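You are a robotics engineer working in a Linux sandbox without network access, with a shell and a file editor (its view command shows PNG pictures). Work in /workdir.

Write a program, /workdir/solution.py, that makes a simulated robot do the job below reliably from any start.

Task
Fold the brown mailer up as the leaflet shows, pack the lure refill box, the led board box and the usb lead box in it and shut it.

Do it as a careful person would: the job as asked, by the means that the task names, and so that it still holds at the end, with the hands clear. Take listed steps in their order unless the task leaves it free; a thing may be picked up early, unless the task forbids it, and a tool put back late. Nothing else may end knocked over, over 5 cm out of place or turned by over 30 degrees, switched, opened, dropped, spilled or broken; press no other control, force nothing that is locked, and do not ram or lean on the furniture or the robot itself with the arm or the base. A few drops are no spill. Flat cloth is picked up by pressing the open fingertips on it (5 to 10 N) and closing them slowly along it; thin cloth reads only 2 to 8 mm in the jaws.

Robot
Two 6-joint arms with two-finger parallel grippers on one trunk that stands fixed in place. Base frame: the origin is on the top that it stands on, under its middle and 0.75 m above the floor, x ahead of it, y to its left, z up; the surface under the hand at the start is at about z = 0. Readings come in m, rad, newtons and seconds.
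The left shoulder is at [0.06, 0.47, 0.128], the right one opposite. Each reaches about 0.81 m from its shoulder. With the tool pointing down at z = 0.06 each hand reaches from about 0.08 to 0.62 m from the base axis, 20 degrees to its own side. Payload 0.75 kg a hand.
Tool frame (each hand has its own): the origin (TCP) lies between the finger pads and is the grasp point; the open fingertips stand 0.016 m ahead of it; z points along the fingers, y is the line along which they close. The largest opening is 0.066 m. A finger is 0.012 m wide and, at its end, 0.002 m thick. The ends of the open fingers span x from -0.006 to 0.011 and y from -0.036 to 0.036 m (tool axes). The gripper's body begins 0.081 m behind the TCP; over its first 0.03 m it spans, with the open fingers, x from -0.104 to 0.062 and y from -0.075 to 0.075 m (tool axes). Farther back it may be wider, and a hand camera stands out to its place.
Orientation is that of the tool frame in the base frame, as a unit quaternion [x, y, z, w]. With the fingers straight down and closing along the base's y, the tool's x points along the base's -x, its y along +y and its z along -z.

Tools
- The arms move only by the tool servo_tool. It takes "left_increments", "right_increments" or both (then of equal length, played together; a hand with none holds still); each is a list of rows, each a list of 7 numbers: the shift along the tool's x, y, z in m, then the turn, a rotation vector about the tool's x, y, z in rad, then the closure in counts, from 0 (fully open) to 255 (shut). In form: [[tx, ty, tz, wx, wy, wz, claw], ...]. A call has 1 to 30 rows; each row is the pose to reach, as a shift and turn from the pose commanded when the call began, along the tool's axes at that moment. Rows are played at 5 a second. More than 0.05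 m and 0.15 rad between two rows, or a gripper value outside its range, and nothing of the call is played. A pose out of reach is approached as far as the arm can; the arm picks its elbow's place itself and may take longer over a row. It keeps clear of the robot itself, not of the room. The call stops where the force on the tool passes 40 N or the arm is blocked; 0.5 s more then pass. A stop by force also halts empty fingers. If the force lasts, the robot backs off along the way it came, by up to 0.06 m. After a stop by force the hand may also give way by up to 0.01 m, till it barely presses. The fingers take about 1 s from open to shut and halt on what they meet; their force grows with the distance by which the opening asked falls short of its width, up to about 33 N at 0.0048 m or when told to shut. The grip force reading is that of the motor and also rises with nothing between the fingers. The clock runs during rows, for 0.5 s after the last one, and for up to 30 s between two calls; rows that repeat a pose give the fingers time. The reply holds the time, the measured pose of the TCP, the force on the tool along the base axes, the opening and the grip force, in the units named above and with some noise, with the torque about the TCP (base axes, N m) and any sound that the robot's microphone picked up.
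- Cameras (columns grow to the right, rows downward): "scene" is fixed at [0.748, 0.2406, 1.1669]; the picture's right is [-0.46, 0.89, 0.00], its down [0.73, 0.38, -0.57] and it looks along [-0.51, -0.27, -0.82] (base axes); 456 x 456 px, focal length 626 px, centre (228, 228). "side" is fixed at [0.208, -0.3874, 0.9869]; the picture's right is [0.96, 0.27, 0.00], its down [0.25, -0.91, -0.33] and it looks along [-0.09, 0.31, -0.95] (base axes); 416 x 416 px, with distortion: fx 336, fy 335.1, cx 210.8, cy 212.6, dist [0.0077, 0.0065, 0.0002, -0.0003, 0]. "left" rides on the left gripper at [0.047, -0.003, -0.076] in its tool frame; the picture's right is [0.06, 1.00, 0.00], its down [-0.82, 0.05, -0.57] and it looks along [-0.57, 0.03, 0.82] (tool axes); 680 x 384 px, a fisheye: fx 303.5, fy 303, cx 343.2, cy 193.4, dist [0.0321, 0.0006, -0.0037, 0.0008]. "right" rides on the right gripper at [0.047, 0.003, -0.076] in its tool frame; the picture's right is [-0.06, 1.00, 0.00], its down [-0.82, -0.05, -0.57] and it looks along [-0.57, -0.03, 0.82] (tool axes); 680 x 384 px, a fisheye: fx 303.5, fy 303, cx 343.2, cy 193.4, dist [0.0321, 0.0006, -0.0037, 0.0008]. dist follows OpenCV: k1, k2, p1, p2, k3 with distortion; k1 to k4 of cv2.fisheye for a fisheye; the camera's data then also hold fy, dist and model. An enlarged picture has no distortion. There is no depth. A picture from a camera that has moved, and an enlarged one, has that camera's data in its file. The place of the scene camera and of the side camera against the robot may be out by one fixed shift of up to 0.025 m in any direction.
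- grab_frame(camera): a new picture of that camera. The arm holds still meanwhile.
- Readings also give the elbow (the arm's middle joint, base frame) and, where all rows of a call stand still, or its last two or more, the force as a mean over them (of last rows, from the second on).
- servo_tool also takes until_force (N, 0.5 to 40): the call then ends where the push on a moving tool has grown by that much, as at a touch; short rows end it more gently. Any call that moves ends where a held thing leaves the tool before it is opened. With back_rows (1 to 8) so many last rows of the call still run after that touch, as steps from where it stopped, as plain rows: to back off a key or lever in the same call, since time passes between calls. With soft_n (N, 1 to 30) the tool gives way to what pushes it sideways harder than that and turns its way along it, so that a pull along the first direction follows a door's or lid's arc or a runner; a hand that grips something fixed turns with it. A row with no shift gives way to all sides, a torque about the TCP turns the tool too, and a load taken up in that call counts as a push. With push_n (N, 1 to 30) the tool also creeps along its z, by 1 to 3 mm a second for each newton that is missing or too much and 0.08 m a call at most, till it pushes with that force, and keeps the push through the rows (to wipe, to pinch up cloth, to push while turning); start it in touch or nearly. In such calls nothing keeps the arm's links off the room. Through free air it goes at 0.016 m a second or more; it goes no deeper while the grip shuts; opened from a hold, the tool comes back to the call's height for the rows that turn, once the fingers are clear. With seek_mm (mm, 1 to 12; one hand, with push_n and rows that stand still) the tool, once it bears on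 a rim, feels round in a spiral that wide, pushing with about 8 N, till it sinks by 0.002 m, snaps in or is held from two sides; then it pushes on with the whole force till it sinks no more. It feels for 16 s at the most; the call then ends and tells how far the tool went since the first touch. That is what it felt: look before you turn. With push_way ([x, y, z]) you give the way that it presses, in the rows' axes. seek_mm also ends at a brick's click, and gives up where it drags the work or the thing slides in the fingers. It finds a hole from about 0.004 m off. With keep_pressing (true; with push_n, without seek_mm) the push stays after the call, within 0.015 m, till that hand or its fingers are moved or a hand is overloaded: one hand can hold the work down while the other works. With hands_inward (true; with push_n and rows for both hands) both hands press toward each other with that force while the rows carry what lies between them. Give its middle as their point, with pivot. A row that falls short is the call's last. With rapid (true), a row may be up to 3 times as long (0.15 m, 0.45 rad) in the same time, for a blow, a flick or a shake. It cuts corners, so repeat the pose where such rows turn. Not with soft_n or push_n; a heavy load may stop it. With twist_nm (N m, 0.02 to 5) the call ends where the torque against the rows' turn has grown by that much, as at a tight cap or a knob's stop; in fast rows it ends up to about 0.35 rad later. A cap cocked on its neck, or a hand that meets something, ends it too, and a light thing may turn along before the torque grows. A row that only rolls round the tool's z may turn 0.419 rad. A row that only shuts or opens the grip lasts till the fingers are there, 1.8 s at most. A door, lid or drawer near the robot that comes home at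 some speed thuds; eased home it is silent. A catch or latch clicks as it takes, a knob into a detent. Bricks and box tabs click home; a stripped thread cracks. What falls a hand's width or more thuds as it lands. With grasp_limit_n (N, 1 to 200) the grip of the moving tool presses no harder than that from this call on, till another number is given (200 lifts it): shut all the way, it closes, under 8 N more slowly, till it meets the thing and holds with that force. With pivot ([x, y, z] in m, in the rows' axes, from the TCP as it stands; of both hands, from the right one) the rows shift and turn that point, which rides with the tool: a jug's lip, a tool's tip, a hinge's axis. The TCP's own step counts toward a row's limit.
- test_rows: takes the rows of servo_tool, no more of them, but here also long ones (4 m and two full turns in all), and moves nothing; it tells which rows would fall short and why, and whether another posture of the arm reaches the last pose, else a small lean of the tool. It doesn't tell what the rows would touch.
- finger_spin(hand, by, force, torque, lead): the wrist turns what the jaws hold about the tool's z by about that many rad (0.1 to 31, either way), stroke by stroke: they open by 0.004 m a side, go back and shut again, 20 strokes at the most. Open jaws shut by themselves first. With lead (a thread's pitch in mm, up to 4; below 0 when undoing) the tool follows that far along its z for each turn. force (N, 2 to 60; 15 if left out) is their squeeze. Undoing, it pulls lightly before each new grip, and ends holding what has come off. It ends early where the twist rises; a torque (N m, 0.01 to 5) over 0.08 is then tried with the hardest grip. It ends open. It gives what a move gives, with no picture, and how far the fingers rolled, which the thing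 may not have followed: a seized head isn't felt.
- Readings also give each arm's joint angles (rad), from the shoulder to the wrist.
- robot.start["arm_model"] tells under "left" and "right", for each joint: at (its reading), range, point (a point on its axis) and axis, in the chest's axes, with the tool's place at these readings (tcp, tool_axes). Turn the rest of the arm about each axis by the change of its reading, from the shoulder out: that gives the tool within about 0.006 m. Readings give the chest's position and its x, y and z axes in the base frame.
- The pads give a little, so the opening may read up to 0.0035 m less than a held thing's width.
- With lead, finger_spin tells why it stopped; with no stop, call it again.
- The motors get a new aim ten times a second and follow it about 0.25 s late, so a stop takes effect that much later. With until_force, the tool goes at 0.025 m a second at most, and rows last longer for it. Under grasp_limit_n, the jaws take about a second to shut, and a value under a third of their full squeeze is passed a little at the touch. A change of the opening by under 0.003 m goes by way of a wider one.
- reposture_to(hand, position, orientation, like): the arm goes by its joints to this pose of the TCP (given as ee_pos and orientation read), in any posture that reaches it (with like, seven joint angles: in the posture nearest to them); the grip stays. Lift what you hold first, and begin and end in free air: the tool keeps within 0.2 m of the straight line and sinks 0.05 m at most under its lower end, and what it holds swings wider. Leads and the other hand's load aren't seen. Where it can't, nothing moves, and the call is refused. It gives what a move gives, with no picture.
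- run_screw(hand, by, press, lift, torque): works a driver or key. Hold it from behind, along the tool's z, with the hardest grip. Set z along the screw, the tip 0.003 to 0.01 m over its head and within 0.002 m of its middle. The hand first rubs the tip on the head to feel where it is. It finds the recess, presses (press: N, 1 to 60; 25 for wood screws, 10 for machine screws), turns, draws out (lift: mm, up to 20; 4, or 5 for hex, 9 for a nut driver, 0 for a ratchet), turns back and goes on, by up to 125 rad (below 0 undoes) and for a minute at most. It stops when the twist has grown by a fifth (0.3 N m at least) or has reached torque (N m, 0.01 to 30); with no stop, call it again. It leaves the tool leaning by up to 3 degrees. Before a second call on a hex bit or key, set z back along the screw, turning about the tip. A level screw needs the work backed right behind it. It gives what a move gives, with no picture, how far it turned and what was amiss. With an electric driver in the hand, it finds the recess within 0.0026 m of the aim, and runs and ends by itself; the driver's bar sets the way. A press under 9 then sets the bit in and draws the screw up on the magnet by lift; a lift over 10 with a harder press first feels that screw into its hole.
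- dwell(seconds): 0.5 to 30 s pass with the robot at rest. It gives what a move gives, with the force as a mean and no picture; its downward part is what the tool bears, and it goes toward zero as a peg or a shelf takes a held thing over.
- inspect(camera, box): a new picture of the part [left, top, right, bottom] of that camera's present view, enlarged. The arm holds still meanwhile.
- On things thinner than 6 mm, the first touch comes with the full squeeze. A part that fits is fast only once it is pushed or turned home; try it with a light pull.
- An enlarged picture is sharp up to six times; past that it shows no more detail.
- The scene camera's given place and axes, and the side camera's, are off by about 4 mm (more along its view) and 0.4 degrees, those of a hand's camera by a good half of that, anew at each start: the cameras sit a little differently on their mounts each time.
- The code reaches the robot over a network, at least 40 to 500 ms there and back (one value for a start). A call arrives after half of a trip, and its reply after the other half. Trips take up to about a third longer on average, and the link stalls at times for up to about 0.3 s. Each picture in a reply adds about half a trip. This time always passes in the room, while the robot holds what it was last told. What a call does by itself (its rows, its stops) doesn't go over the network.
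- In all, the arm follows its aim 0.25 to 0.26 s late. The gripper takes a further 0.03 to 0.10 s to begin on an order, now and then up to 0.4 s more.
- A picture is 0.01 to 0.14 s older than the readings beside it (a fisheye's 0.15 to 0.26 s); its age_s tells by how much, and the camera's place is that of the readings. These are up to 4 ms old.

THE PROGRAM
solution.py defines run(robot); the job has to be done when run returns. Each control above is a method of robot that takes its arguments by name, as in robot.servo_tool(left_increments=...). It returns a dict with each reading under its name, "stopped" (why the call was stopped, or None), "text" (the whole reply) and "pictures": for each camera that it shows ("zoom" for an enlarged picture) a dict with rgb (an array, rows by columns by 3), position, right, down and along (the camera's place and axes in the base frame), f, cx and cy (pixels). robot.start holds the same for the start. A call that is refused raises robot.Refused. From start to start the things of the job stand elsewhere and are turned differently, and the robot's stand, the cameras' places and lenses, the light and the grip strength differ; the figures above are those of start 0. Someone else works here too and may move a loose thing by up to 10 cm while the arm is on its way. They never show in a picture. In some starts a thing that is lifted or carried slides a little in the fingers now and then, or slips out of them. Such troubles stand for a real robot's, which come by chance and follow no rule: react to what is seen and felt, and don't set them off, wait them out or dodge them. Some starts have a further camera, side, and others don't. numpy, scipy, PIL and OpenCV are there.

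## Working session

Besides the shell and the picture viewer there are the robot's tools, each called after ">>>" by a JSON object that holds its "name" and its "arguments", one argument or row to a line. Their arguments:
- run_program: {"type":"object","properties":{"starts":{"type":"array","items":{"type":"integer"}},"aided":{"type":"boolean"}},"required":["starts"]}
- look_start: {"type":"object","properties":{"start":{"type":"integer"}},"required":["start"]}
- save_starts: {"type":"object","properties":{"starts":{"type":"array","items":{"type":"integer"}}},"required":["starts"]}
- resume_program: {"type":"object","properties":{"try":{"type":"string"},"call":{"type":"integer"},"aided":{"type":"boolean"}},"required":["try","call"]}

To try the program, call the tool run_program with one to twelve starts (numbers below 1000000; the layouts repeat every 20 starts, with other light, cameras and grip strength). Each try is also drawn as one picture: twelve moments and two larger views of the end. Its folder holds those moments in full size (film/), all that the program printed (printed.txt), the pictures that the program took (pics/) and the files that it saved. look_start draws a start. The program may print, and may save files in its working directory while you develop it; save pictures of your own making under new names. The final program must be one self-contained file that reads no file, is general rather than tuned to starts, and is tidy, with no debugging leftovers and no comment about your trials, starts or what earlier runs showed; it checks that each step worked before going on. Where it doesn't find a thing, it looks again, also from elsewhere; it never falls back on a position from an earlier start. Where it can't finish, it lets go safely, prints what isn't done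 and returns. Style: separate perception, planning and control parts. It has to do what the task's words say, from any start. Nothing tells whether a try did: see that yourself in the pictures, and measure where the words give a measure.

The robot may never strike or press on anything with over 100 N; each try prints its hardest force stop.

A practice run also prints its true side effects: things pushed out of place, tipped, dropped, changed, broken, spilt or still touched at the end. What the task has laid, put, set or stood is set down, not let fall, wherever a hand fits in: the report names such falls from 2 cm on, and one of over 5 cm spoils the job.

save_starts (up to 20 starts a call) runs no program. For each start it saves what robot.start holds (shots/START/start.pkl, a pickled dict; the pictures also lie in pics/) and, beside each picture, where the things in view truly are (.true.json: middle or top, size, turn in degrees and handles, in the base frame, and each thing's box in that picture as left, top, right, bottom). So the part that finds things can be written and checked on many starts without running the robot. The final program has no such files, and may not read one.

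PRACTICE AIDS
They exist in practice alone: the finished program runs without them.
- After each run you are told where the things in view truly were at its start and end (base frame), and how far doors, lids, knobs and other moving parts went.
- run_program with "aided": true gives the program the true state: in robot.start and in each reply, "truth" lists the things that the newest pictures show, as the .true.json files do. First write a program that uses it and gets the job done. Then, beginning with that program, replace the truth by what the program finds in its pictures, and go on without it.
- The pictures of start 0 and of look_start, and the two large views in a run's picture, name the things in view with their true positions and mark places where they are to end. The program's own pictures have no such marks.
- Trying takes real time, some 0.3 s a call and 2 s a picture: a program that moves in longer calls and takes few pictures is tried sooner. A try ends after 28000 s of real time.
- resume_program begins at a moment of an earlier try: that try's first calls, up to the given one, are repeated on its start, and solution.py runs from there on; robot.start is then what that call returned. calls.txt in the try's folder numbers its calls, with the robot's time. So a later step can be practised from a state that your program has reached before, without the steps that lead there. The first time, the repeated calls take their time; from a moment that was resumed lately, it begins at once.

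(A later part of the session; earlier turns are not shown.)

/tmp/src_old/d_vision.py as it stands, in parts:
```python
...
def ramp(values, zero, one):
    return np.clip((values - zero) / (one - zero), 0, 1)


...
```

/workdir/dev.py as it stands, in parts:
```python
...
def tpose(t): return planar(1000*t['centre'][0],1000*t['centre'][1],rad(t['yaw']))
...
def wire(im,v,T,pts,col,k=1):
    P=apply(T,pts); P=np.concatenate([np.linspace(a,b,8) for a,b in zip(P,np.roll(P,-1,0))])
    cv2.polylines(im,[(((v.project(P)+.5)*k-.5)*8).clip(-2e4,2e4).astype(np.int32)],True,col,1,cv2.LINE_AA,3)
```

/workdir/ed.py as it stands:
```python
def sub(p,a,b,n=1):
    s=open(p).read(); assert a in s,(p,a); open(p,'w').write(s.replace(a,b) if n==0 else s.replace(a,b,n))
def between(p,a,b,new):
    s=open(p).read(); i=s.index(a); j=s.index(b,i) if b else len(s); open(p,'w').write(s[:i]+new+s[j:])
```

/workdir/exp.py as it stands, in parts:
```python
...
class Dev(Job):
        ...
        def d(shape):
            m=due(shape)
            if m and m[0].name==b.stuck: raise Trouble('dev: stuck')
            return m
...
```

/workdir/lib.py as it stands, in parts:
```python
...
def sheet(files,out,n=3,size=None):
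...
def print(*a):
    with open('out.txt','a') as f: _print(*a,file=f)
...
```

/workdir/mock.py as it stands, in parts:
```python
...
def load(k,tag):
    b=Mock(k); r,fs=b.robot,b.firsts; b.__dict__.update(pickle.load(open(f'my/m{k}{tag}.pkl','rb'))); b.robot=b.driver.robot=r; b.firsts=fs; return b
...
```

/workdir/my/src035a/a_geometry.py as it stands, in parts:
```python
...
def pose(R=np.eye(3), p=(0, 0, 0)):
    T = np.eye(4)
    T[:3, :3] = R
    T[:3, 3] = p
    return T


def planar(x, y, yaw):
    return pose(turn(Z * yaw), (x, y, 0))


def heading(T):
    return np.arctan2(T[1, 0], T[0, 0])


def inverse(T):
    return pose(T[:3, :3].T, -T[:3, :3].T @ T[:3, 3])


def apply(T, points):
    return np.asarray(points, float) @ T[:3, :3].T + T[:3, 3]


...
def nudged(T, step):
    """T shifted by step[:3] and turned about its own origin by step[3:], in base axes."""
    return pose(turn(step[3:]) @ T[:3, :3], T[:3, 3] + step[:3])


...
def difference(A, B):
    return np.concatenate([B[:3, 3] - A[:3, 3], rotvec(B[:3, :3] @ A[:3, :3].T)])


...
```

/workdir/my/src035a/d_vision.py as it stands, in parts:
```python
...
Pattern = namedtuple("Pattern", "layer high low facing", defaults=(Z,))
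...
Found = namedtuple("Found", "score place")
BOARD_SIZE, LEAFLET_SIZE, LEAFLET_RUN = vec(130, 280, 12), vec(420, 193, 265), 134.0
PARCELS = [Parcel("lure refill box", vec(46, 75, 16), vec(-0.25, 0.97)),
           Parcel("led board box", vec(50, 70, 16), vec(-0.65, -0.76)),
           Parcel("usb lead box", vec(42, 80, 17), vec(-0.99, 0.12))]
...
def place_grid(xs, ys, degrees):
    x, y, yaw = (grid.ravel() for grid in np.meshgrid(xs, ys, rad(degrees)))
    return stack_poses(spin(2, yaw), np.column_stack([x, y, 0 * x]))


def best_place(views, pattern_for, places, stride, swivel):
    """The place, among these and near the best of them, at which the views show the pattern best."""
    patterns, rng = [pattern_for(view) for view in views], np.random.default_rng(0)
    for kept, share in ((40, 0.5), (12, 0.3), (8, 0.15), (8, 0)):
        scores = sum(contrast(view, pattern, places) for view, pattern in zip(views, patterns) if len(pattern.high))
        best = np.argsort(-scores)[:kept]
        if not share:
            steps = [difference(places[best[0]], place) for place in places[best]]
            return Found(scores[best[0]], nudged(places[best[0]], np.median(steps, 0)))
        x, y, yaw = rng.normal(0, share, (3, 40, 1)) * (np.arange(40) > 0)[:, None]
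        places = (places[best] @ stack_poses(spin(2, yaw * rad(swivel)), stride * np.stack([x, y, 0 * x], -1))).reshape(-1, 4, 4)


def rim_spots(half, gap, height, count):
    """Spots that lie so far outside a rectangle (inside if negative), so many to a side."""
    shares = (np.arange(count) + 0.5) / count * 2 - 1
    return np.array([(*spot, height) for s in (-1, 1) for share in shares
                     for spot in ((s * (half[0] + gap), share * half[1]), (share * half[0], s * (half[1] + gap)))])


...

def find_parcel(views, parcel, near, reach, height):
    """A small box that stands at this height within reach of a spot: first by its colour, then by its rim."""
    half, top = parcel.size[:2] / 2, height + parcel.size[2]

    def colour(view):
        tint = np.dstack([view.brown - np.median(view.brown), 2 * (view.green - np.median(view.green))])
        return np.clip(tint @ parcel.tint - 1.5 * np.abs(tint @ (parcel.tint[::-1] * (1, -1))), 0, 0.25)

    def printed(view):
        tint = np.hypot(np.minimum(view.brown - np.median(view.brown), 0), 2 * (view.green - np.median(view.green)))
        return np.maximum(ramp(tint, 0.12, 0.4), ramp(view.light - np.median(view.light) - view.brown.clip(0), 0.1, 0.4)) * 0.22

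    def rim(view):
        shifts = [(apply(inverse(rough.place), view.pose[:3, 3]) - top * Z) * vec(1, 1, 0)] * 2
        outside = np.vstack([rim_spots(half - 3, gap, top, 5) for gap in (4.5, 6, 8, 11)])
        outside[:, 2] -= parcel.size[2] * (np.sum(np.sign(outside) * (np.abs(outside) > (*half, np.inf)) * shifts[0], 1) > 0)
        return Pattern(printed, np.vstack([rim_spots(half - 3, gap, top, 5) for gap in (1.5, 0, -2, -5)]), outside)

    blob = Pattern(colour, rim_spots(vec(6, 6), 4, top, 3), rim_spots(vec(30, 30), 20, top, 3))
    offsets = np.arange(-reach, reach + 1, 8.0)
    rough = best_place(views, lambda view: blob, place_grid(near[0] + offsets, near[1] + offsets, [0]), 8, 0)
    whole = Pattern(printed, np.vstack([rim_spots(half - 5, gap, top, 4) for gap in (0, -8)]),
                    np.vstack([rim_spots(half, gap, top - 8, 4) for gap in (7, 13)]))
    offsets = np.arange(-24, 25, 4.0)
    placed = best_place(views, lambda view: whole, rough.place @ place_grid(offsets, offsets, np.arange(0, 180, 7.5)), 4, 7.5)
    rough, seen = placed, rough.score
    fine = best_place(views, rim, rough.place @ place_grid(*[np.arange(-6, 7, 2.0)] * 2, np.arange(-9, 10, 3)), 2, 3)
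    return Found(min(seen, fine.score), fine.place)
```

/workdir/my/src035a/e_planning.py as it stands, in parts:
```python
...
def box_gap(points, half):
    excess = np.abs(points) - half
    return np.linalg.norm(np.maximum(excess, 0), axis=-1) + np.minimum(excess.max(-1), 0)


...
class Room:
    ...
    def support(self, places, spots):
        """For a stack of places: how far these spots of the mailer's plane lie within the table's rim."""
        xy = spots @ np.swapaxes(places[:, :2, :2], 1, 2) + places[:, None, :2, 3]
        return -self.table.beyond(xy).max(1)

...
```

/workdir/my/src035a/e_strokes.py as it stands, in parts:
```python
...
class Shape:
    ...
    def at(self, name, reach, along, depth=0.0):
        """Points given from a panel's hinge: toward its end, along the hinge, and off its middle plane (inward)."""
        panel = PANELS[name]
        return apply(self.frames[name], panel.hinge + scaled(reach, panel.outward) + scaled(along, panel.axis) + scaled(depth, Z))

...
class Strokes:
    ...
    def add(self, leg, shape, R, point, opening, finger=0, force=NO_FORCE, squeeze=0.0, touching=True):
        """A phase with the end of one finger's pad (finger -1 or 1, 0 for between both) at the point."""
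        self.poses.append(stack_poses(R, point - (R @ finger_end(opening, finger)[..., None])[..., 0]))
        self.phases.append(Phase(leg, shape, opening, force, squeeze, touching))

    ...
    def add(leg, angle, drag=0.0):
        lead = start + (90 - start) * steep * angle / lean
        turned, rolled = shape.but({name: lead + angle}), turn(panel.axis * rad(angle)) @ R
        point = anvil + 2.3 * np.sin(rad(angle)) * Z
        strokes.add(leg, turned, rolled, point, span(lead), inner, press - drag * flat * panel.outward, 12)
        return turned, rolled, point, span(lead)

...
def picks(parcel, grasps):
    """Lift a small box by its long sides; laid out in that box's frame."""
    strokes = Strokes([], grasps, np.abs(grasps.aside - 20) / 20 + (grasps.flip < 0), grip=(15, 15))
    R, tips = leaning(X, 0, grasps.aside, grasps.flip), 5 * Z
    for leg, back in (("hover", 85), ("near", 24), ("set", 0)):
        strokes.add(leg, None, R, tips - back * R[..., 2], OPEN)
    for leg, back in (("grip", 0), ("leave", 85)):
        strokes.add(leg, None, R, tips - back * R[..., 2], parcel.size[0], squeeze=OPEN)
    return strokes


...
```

View /workdir/my/g.png

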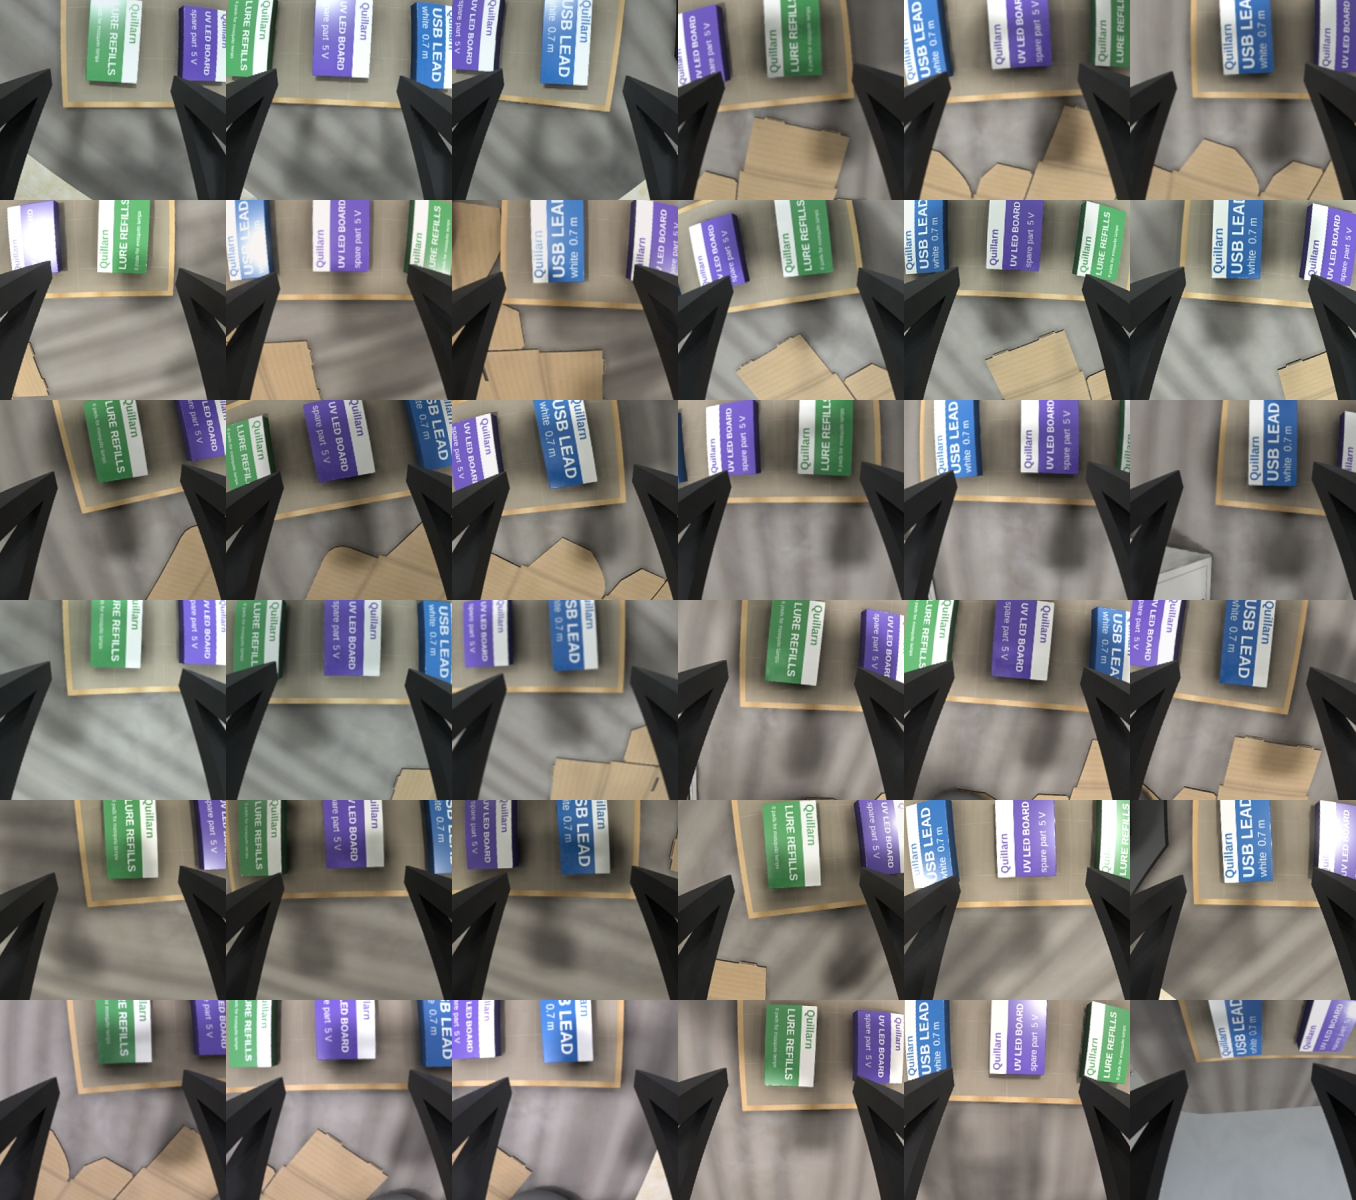

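View /workdir/my/g2.png

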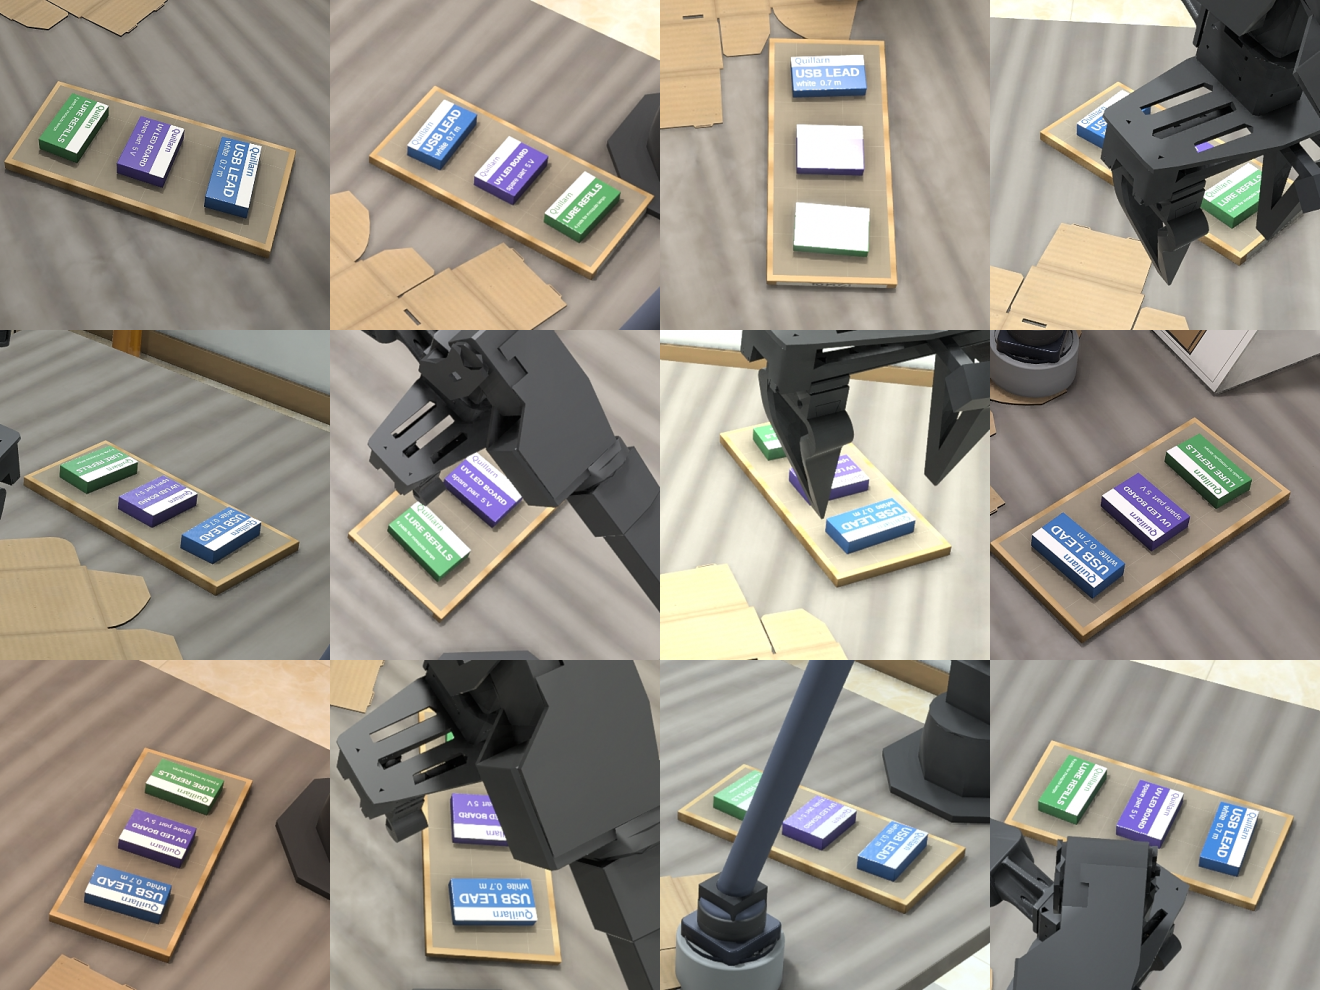

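```bash
cd /workdir; cat > /tmp/p9.py <<'EOF'
from ed import *
between('src/d_vision.py','def find_parcel(',None,'''def find_parcel(views, parcel, near, reach, support):
    """A small box within reach of a pose: first by its colour, then by its rim. support tells what height it stands at."""
    half, top = parcel.size[:2] / 2, parcel.size[2]

    def tint(view):
        return np.dstack([view.brown - np.median(view.brown), 2 * (view.green - np.median(view.green))])

    @functools.cache
    def colour(view):
        return 0.22 * ramp(tint(view) @ parcel.tint - 1.3 * np.abs(tint(view) @ (parcel.tint[::-1] * (1, -1))), 0.03, 0.2)

    @functools.cache
    def printed(view):
        white = view.light - np.median(view.light) - 2 * np.maximum(tint(view)[..., 0] + 0.05, 0)
        return np.maximum(colour(view), 0.22 * ramp(white, 0.03, 0.3))

    def rim(view, place, gaps):
        outside = np.vstack([rim_spots(half - 3, 3 + gap, top, 5) for gap in gaps])
        eye = apply(inverse(place), view.pose[:3, 3])
        outside[np.sum((eye - outside)[:, :2] * np.sign(outside[:, :2]) * (np.abs(outside[:, :2]) > half), 1) > 0, 2] = 0
        return Pattern(printed, np.vstack([rim_spots(half - 3, 3 - min(gap, 10), top, 5) for gap in gaps]), outside)

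    def round_about(place, reach, stride, degrees):
        places = planar(*place[:2, 3], heading(place)) @ place_grid(*[np.arange(-reach, reach + 1, stride)] * 2, degrees)
        places[:, 2, 3] = support(places)
        return places

    blob = Pattern(colour, np.vstack([rim_spots(vec(gap, gap), 3, top, 2) for gap in (4, 8, 12)]), rim_spots(vec(36, 36), 26, top, 6))
    rough = best_place(views, lambda view: blob, round_about(near, reach, 8, [0]), 8, 0)
    found = best_place(views, lambda view: rim(view, rough.place, (5, 10)), round_about(rough.place, 28, 4, np.arange(0, 180, 7.5)), 4, 7.5)
    places = round_about(found.place, 6, 2, np.arange(-9, 10, 3))
    found = best_place(views, lambda view: rim(view, found.place, (1.5, 3, 5, 8)), places, 2, 3)
    return Found(min(2 * rough.score, found.score), found.place)
''')
sub('src/e_strokes.py','''    for leg, back in (("hover", 85), ("near", 24), ("set", 0)):
        strokes.add(leg, None, R, tips - back * R[..., 2], OPEN)
''','''    for leg, back, ahead in (("hover", 85, 32), ("near", 28, 0), ("set", 0, 0)):
        strokes.add(leg, None, R, tips + R @ vec(ahead, 0, -back), OPEN)
''')
EOF
python3 /tmp/p9.py; cat > t6.py <<'EOF'
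from exp import *
ims=[]
def box(im,v,p,T,col):
    h=p.size/2; wire(im,v,T,[(sx*h[0],sy*h[1],p.size[2]) for sx,sy in((-1,-1),(-1,1),(1,1),(1,-1))],col)
def err(T,U): d=xyt(inverse(U)@T); d[2]=(d[2]+90)%180-90; return d.round(0).astype(int).tolist()
t=time.time()
for k in (4,8,0,1,2,3,5,6,9,11,12,15):
    F,N,T,m=pickle.load(open(f'runs/035_start{k}/parcels.pkl','rb')); board=tpose(T['spares board']); r=[]
    sup=lambda P: 12.*(box_gap(apply(inverse(board),P[...,:3,3])[...,:2],BOARD_SIZE[:2]/2)<0)
    for p in PARCELS:
        U=tpose(T[p.name])@planar(0,0,np.pi/2)
        f=find_parcel([v for v in F if v.source=='scene'],p,board,130,sup); v=N[p.name]
        g=find_parcel([v],p,U,32,sup)
        r.append(f'{f.score:.2f}{err(f.place,U)} {g.score:.2f}{err(g.place,U) if k in (4,8) else ""}')
        im=v.rgb[:,:,::-1].astype(np.uint8).copy(); box(im,v,p,g.place,(0,0,255)); ims.append(im[0:200,220:460])
    print(k,' | '.join(r))
print(time.time()-t)
sheet(ims,'my/g.png',6,170)
EOF
python3 t6.py
```

```text
4 0.93[-1, -3, 0] 1.00[0, -1, 0] | 0.79[-1, -6, 1] 0.00[9, -7, 89] | 0.83[-1, -5, 0] 1.00[1, 0, 0]
8 1.00[-2, -4, 0] 0.93[-4, -4, -1] | 1.00[-3, -4, 0] 0.90[-3, -4, 0] | 1.00[-3, -5, -1] 0.75[-4, -6, 1]
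0 0.00[-87, 126, -61] 0.99 | 0.00[-166, 133, -65] 0.95 | 1.00[8, -1, 1] 0.77
1 0.17[-27, -8, -30] 1.00 | 0.00[-166, 133, -65] 1.00 | 0.00[-247, 146, -68] 0.94
2 0.86[12, -24, -1] 1.00 | 0.44[15, -32, -78] 1.00 | 0.62[7, -31, 1] 1.00
3 0.85[-11, 6, 1] 0.95 | 0.32[-17, 5, -5] 0.97 | 0.00[-244, 150, -69] 0.98
5 0.36[-1, -11, -89] 0.94 | 0.24[-11, -2, -6] 1.00 | 0.25[-15, -21, 88] 0.86
6 0.94[39, 17, 0] 1.00 | 0.95[37, 14, 0] 0.00 | 0.97[35, 11, 0] 1.00
9 0.89[35, 2, 0] 1.00 | 0.37[36, -10, -88] 0.95 | 0.89[32, -2, -1] 0.78
11 0.00[-87, 127, -61] 1.00 | 0.35[4, -21, 89] 1.00 | 0.99[6, -8, 1] 0.99
12 0.45[-1, -16, 0] 0.75 | 0.36[-13, 2, 89] 0.75 | 0.57[-4, -19, 2] 0.75
15 0.27[3, 22, 90] 1.00 | 0.15[-18, 17, -86] 1.00 | 0.84[-9, 7, 2] 0.68
7.595156192779541
```

View /workdir/my/g.png

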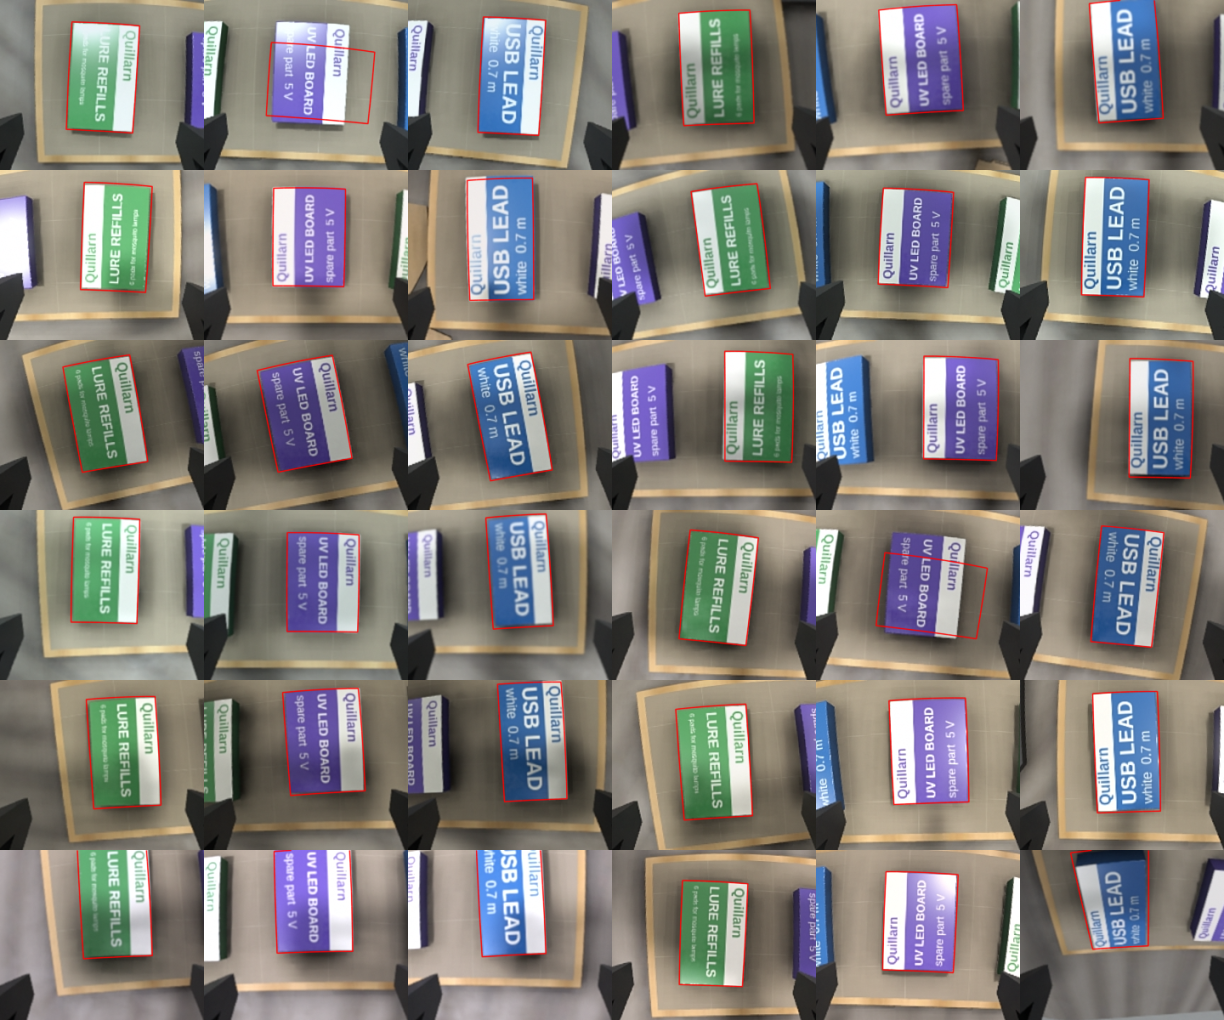

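```bash
cd /workdir; cat > /tmp/p10.py <<'EOF'
from ed import *
sub('src/d_vision.py','''            steps = [difference(places[best[0]], place) for place in places[best]]
            return Found(scores[best[0]], nudged(places[best[0]], np.median(steps, 0)))''','''            steps = np.array([difference(places[best[0]], place) for place in places[best]])
            alike = np.linalg.norm(steps * vec(1, 1, 1, 0, 0, 100), axis=1) < 3 * stride
            return Found(scores[best[0]], nudged(places[best[0]], np.median(steps[alike], 0)))''')
sub('src/d_vision.py','''    def rim(view, place, gaps):
        outside = np.vstack([rim_spots(half - 3, 3 + gap, top, 5) for gap in gaps])
        eye = apply(inverse(place), view.pose[:3, 3])
        outside[np.sum((eye - outside)[:, :2] * np.sign(outside[:, :2]) * (np.abs(outside[:, :2]) > half), 1) > 0, 2] = 0
        return Pattern(printed, np.vstack([rim_spots(half - 3, 3 - min(gap, 10), top, 5) for gap in gaps]), outside)
''','''    def spots(gaps, height):
        return np.vstack([rim_spots(half - 3, 3 + gap, height, 5) for gap in gaps])

    def rim(view):
        outside, eye = spots((1.5, 3, 5, 8), top), apply(inverse(found.place), view.pose[:3, 3])
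        outward = np.sign(outside[:, :2]) * (np.abs(outside[:, :2]) > half)
        outside[np.sum((eye - outside)[:, :2] * outward, 1) > 0, 2] = 0
        return Pattern(printed, spots((-1.5, -3, -5, -8), top), outside)
''')
between('src/d_vision.py','    found = best_place(views, lambda view: rim(view, rough','    return Found(min(2','''    whole = Pattern(printed, spots((-4, -9), top), spots((9, 15), top / 2))
    found = best_place(views, lambda view: whole, round_about(rough.place, 28, 4, np.arange(0, 180, 7.5)), 4, 7.5)
    found = best_place(views, rim, round_about(found.place, 10, 2, np.arange(-15, 16, 3)), 2, 3)
''')
sub('t6.py',"if v.source=='scene']","if v.source=='scene' or k in(4,8)]")
EOF
python3 /tmp/p10.py; python3 t6.py; cat my/a.txt | cut -c1-170
```

```text
4 2.78[-1, 0, 0] 1.00[0, -1, 0] | 3.29[-1, -1, 0] 1.00[1, -1, 1] | 2.86[-1, -1, 1] 1.00[1, 0, 0]
8 2.95[-3, -5, 0] 0.93[-4, -4, 0] | 3.51[-3, -5, 0] 0.90[-3, -4, 0] | 3.53[-3, -6, -1] 0.75[-4, -7, 1]
0 0.00[-91, 154, 80] 0.99 | 0.00[-168, 160, 76] 0.95 | 1.00[8, -2, 2] 0.76
1 0.15[-19, -8, -9] 1.00 | 0.00[-168, 156, 76] 1.00 | 0.00[-248, 170, 74] 0.94
2 1.00[11, -21, 0] 1.00 | 1.00[9, -21, 0] 1.00 | 0.98[7, -23, 0] 1.00
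3 0.85[-10, 6, 1] 0.95 | 0.32[-17, 5, -4] 0.97 | 0.00[-245, 173, 72] 0.98
5 0.36[-1, -11, -88] 0.94 | 0.24[-11, -2, -6] 1.00 | 0.40[-1, 10, 1] 0.86
6 1.00[37, 18, 0] 1.00 | 1.00[35, 13, 0] 1.00 | 1.00[34, 11, -1] 1.00
9 1.00[33, 3, 0] 1.00 | 1.00[30, 0, 0] 0.95 | 1.00[29, -2, 1] 0.78
11 0.00[-90, 150, 80] 1.00 | 0.33[8, -14, 16] 1.00 | 0.99[6, -8, 1] 0.99
12 0.45[-1, -16, 0] 0.75 | 0.65[3, -8, 5] 0.75 | 0.98[-4, -6, 0] 0.75
15 0.67[-12, 8, -2] 1.00 | 0.32[-11, 8, 0] 1.00 | 0.85[-9, 8, 2] 0.68
12.510072469711304
0 ok [ 286. -109.   93.] slides 7 sim 710 cpu 36 0.8 0.8 0.9 0.4 0.4 1.0 1.3 0.8 0.6 0.6 1.0 1.1 |4| 0.2 0.0 0.0 |5| 0.1 1.2 0.9 0.7
1 ok [  71. -204.  -39.] slides 8 sim 690 cpu 41 0.4 1.4 1.2 0.4 0.2 0.7 0.9 0.8 1.0 0.3 0.8 0.1 |5| 0.6 0.0 0.0 |5| 0.1 0.1 0.9 1.1
2 ok [391. 108. 110.] slides 8 sim 684 cpu 44 0.0 0.0 0.0 0.0 0.2 0.7 1.7 0.5 0.7 0.3 0.9 0.1 |5| 0.0 0.0 0.0 |6| 1.9 0.1 0.9 0.3
3 ok [310.  24.  68.] slides 10 sim 725 cpu 53 1.0 1.0 0.3 0.1 0.9 0.7 1.2 0.5 0.7 1.1 1.6 0.8 |6| 0.1 0.1 0.0 |6| 0.1 0.1 0.7 0.6
4 ok [ 369. -110.   72.] slides 6 sim 651 cpu 41 0.3 0.4 0.4 0.4 0.2 0.6 1.7 0.9 0.7 0.9 1.5 0.5 |4| 1.1 1.1 1.1 |4| 0.2 0.1 0.7 0.2
5 ok [ 191.   17. -119.] slides 11 sim 784 cpu 55 0.0 0.5 0.5 0.0 0.4 0.8 0.5 0.4 0.7 0.9 0.2 1.1 |7| 0.0 0.0 0.0 |8| 0.1 0.1 0.8 1.9
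```

```bash
cd /workdir; ls; wc -l src/*.py; cat my/a.txt | tail -30; cat exp.py
```

```text
__pycache__
ctl.py
dev.py
ed.py
exp.py
harness.py
id1.py
lib.py
mock.py
my
o
ortho.py
pics
runs
shots
solution.py
src
start0
t1.py
t2.py
t3.py
t4.py
t5.py
t6.py
t7.py
t8.py
t9.py
   121 src/a_geometry.py
    88 src/b_mailer.py
   173 src/c_robot.py
   517 src/d_vision.py
   199 src/e_planning.py
   604 src/e_strokes.py
    84 src/e_tslides.py
   141 src/e_umoves.py
   149 src/f_control.py
   256 src/g_bench.py
   191 src/h_job.py
  2523 total
0 ok [ 286. -109.   93.] slides 7 sim 710 cpu 36 0.8 0.8 0.9 0.4 0.4 1.0 1.3 0.8 0.6 0.6 1.0 1.1 |4| 0.2 0.0 0.0 |5| 0.1 1.2 0.9 0.7
1 ok [  71. -204.  -39.] slides 8 sim 690 cpu 41 0.4 1.4 1.2 0.4 0.2 0.7 0.9 0.8 1.0 0.3 0.8 0.1 |5| 0.6 0.0 0.0 |5| 0.1 0.1 0.9 1.1
2 ok [391. 108. 110.] slides 8 sim 684 cpu 44 0.0 0.0 0.0 0.0 0.2 0.7 1.7 0.5 0.7 0.3 0.9 0.1 |5| 0.0 0.0 0.0 |6| 1.9 0.1 0.9 0.3
3 ok [310.  24.  68.] slides 10 sim 725 cpu 53 1.0 1.0 0.3 0.1 0.9 0.7 1.2 0.5 0.7 1.1 1.6 0.8 |6| 0.1 0.1 0.0 |6| 0.1 0.1 0.7 0.6
4 ok [ 369. -110.   72.] slides 6 sim 651 cpu 41 0.3 0.4 0.4 0.4 0.2 0.6 1.7 0.9 0.7 0.9 1.5 0.5 |4| 1.1 1.1 1.1 |4| 0.2 0.1 0.7 0.2
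5 ok [ 191.   17. -119.] slides 11 sim 784 cpu 55 0.0 0.5 0.5 0.0 0.4 0.8 0.5 0.4 0.7 0.9 0.2 1.1 |7| 0.0 0.0 0.0 |8| 0.1 0.1 0.8 1.9
from harness import *
def notes(c): w=c.strokes.ways; return c.side[0].upper()+':'+','.join(f'{n[:3]}={w[n][c.index]:g}' for n in w.dtype.names)
def _gs(v):
    d=dict(v.__dict__); d['rgb']=d['rgb'].astype(np.uint8)
    for k in('light','brown','green'): d.pop(k,None)
    return d
def _ss(v,d):
    v.__dict__.update(d); v.rgb=v.rgb.astype(np.float32); s=cv2.GaussianBlur(v.rgb,(0,0),0.8)+8
    v.light=np.log(s.mean(2)); v.brown=np.log(s[...,0]/s[...,2]); v.green=np.log(s[...,1]/np.sqrt(s[...,0]*s[...,2]))
View.__getstate__=_gs; View.__setstate__=_ss
def _gr(r): d=dict(r.__dict__); d.pop('fields',None); return d
Room.__getstate__=_gr
_measure=dev.measure; LAST={}
def spy_measure(V,m,s0):
    s=_measure(V,m,s0); LAST.update(V=V,m=m,s0=s0,s=s); return s
dev.measure=spy_measure
def believed(m): return ' '.join(f'{short(tname(c))}={np.degrees(a):.0f}' for c,a in m.folds.items() if a)
class Dev(Job):
    loud={'fold','finish','grip','rock','down'}; snaps=False
    def report(b,tag,m0,creases=()):
        tr=b.robot.truth; n=b.robot.n; s=LAST['s']
        pickle.dump((LAST['V'],LAST['m'],LAST['s0'],s.mailer,dict(tr)),open(f'o{n}.pkl','wb'))
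        bad=[f"{short(tname(c))}={np.degrees(s.mailer.folds[c]):.0f}/{tr[tname(c)]['now']:.0f}" for c in CREASES if tr.get(tname(c),{}).get('n',0)>n-len(LAST['V']) and abs(np.degrees(s.mailer.folds[c])-tr[tname(c)]['now'])>4]
        log(f'  [{n}] {tag} sh{s.share:.2f} mv',xyt(inverse(m0.place)@s.mailer.place),*(['BAD',*bad] if bad else []),*[f'{short(tname(c))}~{d:.0f}' for c,d in s.doubts.items() if d>12 or c in creases])
    def observe(b,*names):
        m=b.mailer
        try: Job.observe(b,*names)
        finally: b.report('seen',m,names)
    def glance(b,src,*names):
        m=b.mailer; s=Job.glance(b,src,*names); b.report('glance'+'' if s else 'NO',m,names); return s
    def prepare(b,moves):
        t=time.process_time(); mv,p=Job.prepare(b,moves)
        log(' plan',mv.name,round(p.cost,2),*[notes(c) for c in p[1:] if c],f'{time.process_time()-t:.0f}s'); return mv,p
    def slide(b,grip,places):
        log(' slide',notes(grip),xyt(places[0]),'->',xyt(places[-1]),len(places)); Job.slide(b,grip,places)
    def travel(b,goals,*a):
        r=Job.travel(b,goals,*a)
        if not r: log('  no travel',list(goals),a)
        return r
    def play(b,c,*legs,**o):
        n=b.robot.n; r=Job.play(b,c,*legs,**o)
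        if b.robot.n==n: return r
        if not r or set(legs)&b.loud: show(b,c.side,'+'.join(legs)+('' if r else ' STOPPED'))
        if {'fold','finish'}&set(legs) and b.snaps: b.snap()
        return r
    def snap(b,cam='scene'):
        v=b.shoot(cam,apply(b.mailer.place,[(x,y,z) for x in(-150,150) for y in(-80,80) for z in (0,120)])); cv2.imwrite(f'f{b.robot.n}.png',v.rgb[:,:,::-1].astype(np.uint8)); log('    snap',b.robot.n,b.robot.angles())
    def carry_out(b,moves):
        mv=Job.carry_out(b,moves); b.done=getattr(b,'done',[])+[mv.name]; mark(b,believed(b.mailer))
        if b.done.count(mv.name)>=b.patience.get(mv.name,b.patience.get(mv.name[0],4)): b.stuck=mv.name
        return mv
    patience={('lift','front'):6,'roll':2}; stuck=None
    def work_off(b,due):
        def d(shape):
            m=due(shape)
            if m and m[0].name==b.stuck: raise Trouble('dev: stuck')
            return m
        return Job.work_off(b,d)
    def search(b,views,finder,what):
        def f(V):
            t=time.process_time(); r=finder(V); log('  find',what,len(V),round(r.score,2),xyt(r.place),f'{time.process_time()-t:.0f}s'); return r
        return Job.search(b,views,f,what)
    def key(b): return '/workdir/my/cal/%s.pkl'%'_'.join(f'{v:.0f}' for v in b.firsts['scene'].read_pose[:3,3])
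    def store(b): pickle.dump((b.calibration,b.room,b.mailer,{s:(a.bias,a.friction) for s,a in b.arms.items()}),open(b.key(),'wb'))
    def survey(b):
        if not os.path.exists(b.key()): Job.survey(b); return b.store()
        for side,arm in b.arms.items(): b.driver.swing(side,[np.append(arm.q[0],RAISED[1:])],OPEN)
        b.calibration,b.room,b.mailer,S=pickle.load(open(b.key(),'rb')); b.seen=b.mailer
        for s,a in b.arms.items(): a.chain=Chain(s,b.calibration.errors[s]); a.bias,a.friction=S[s]
    def calibrate(b):
        r=Job.calibrate(b); log('  calibrated',r,xyt(b.mailer.place),[b.calibration.count(s) for s in b.calibration.errors]); return r
def resume(robot,run,n): return begin(robot,run,n,Dev)
def guarded(f):
    def run(robot):
        try: f(robot)
        except Exception: log(traceback.format_exc()[-1200:])
    return run
```

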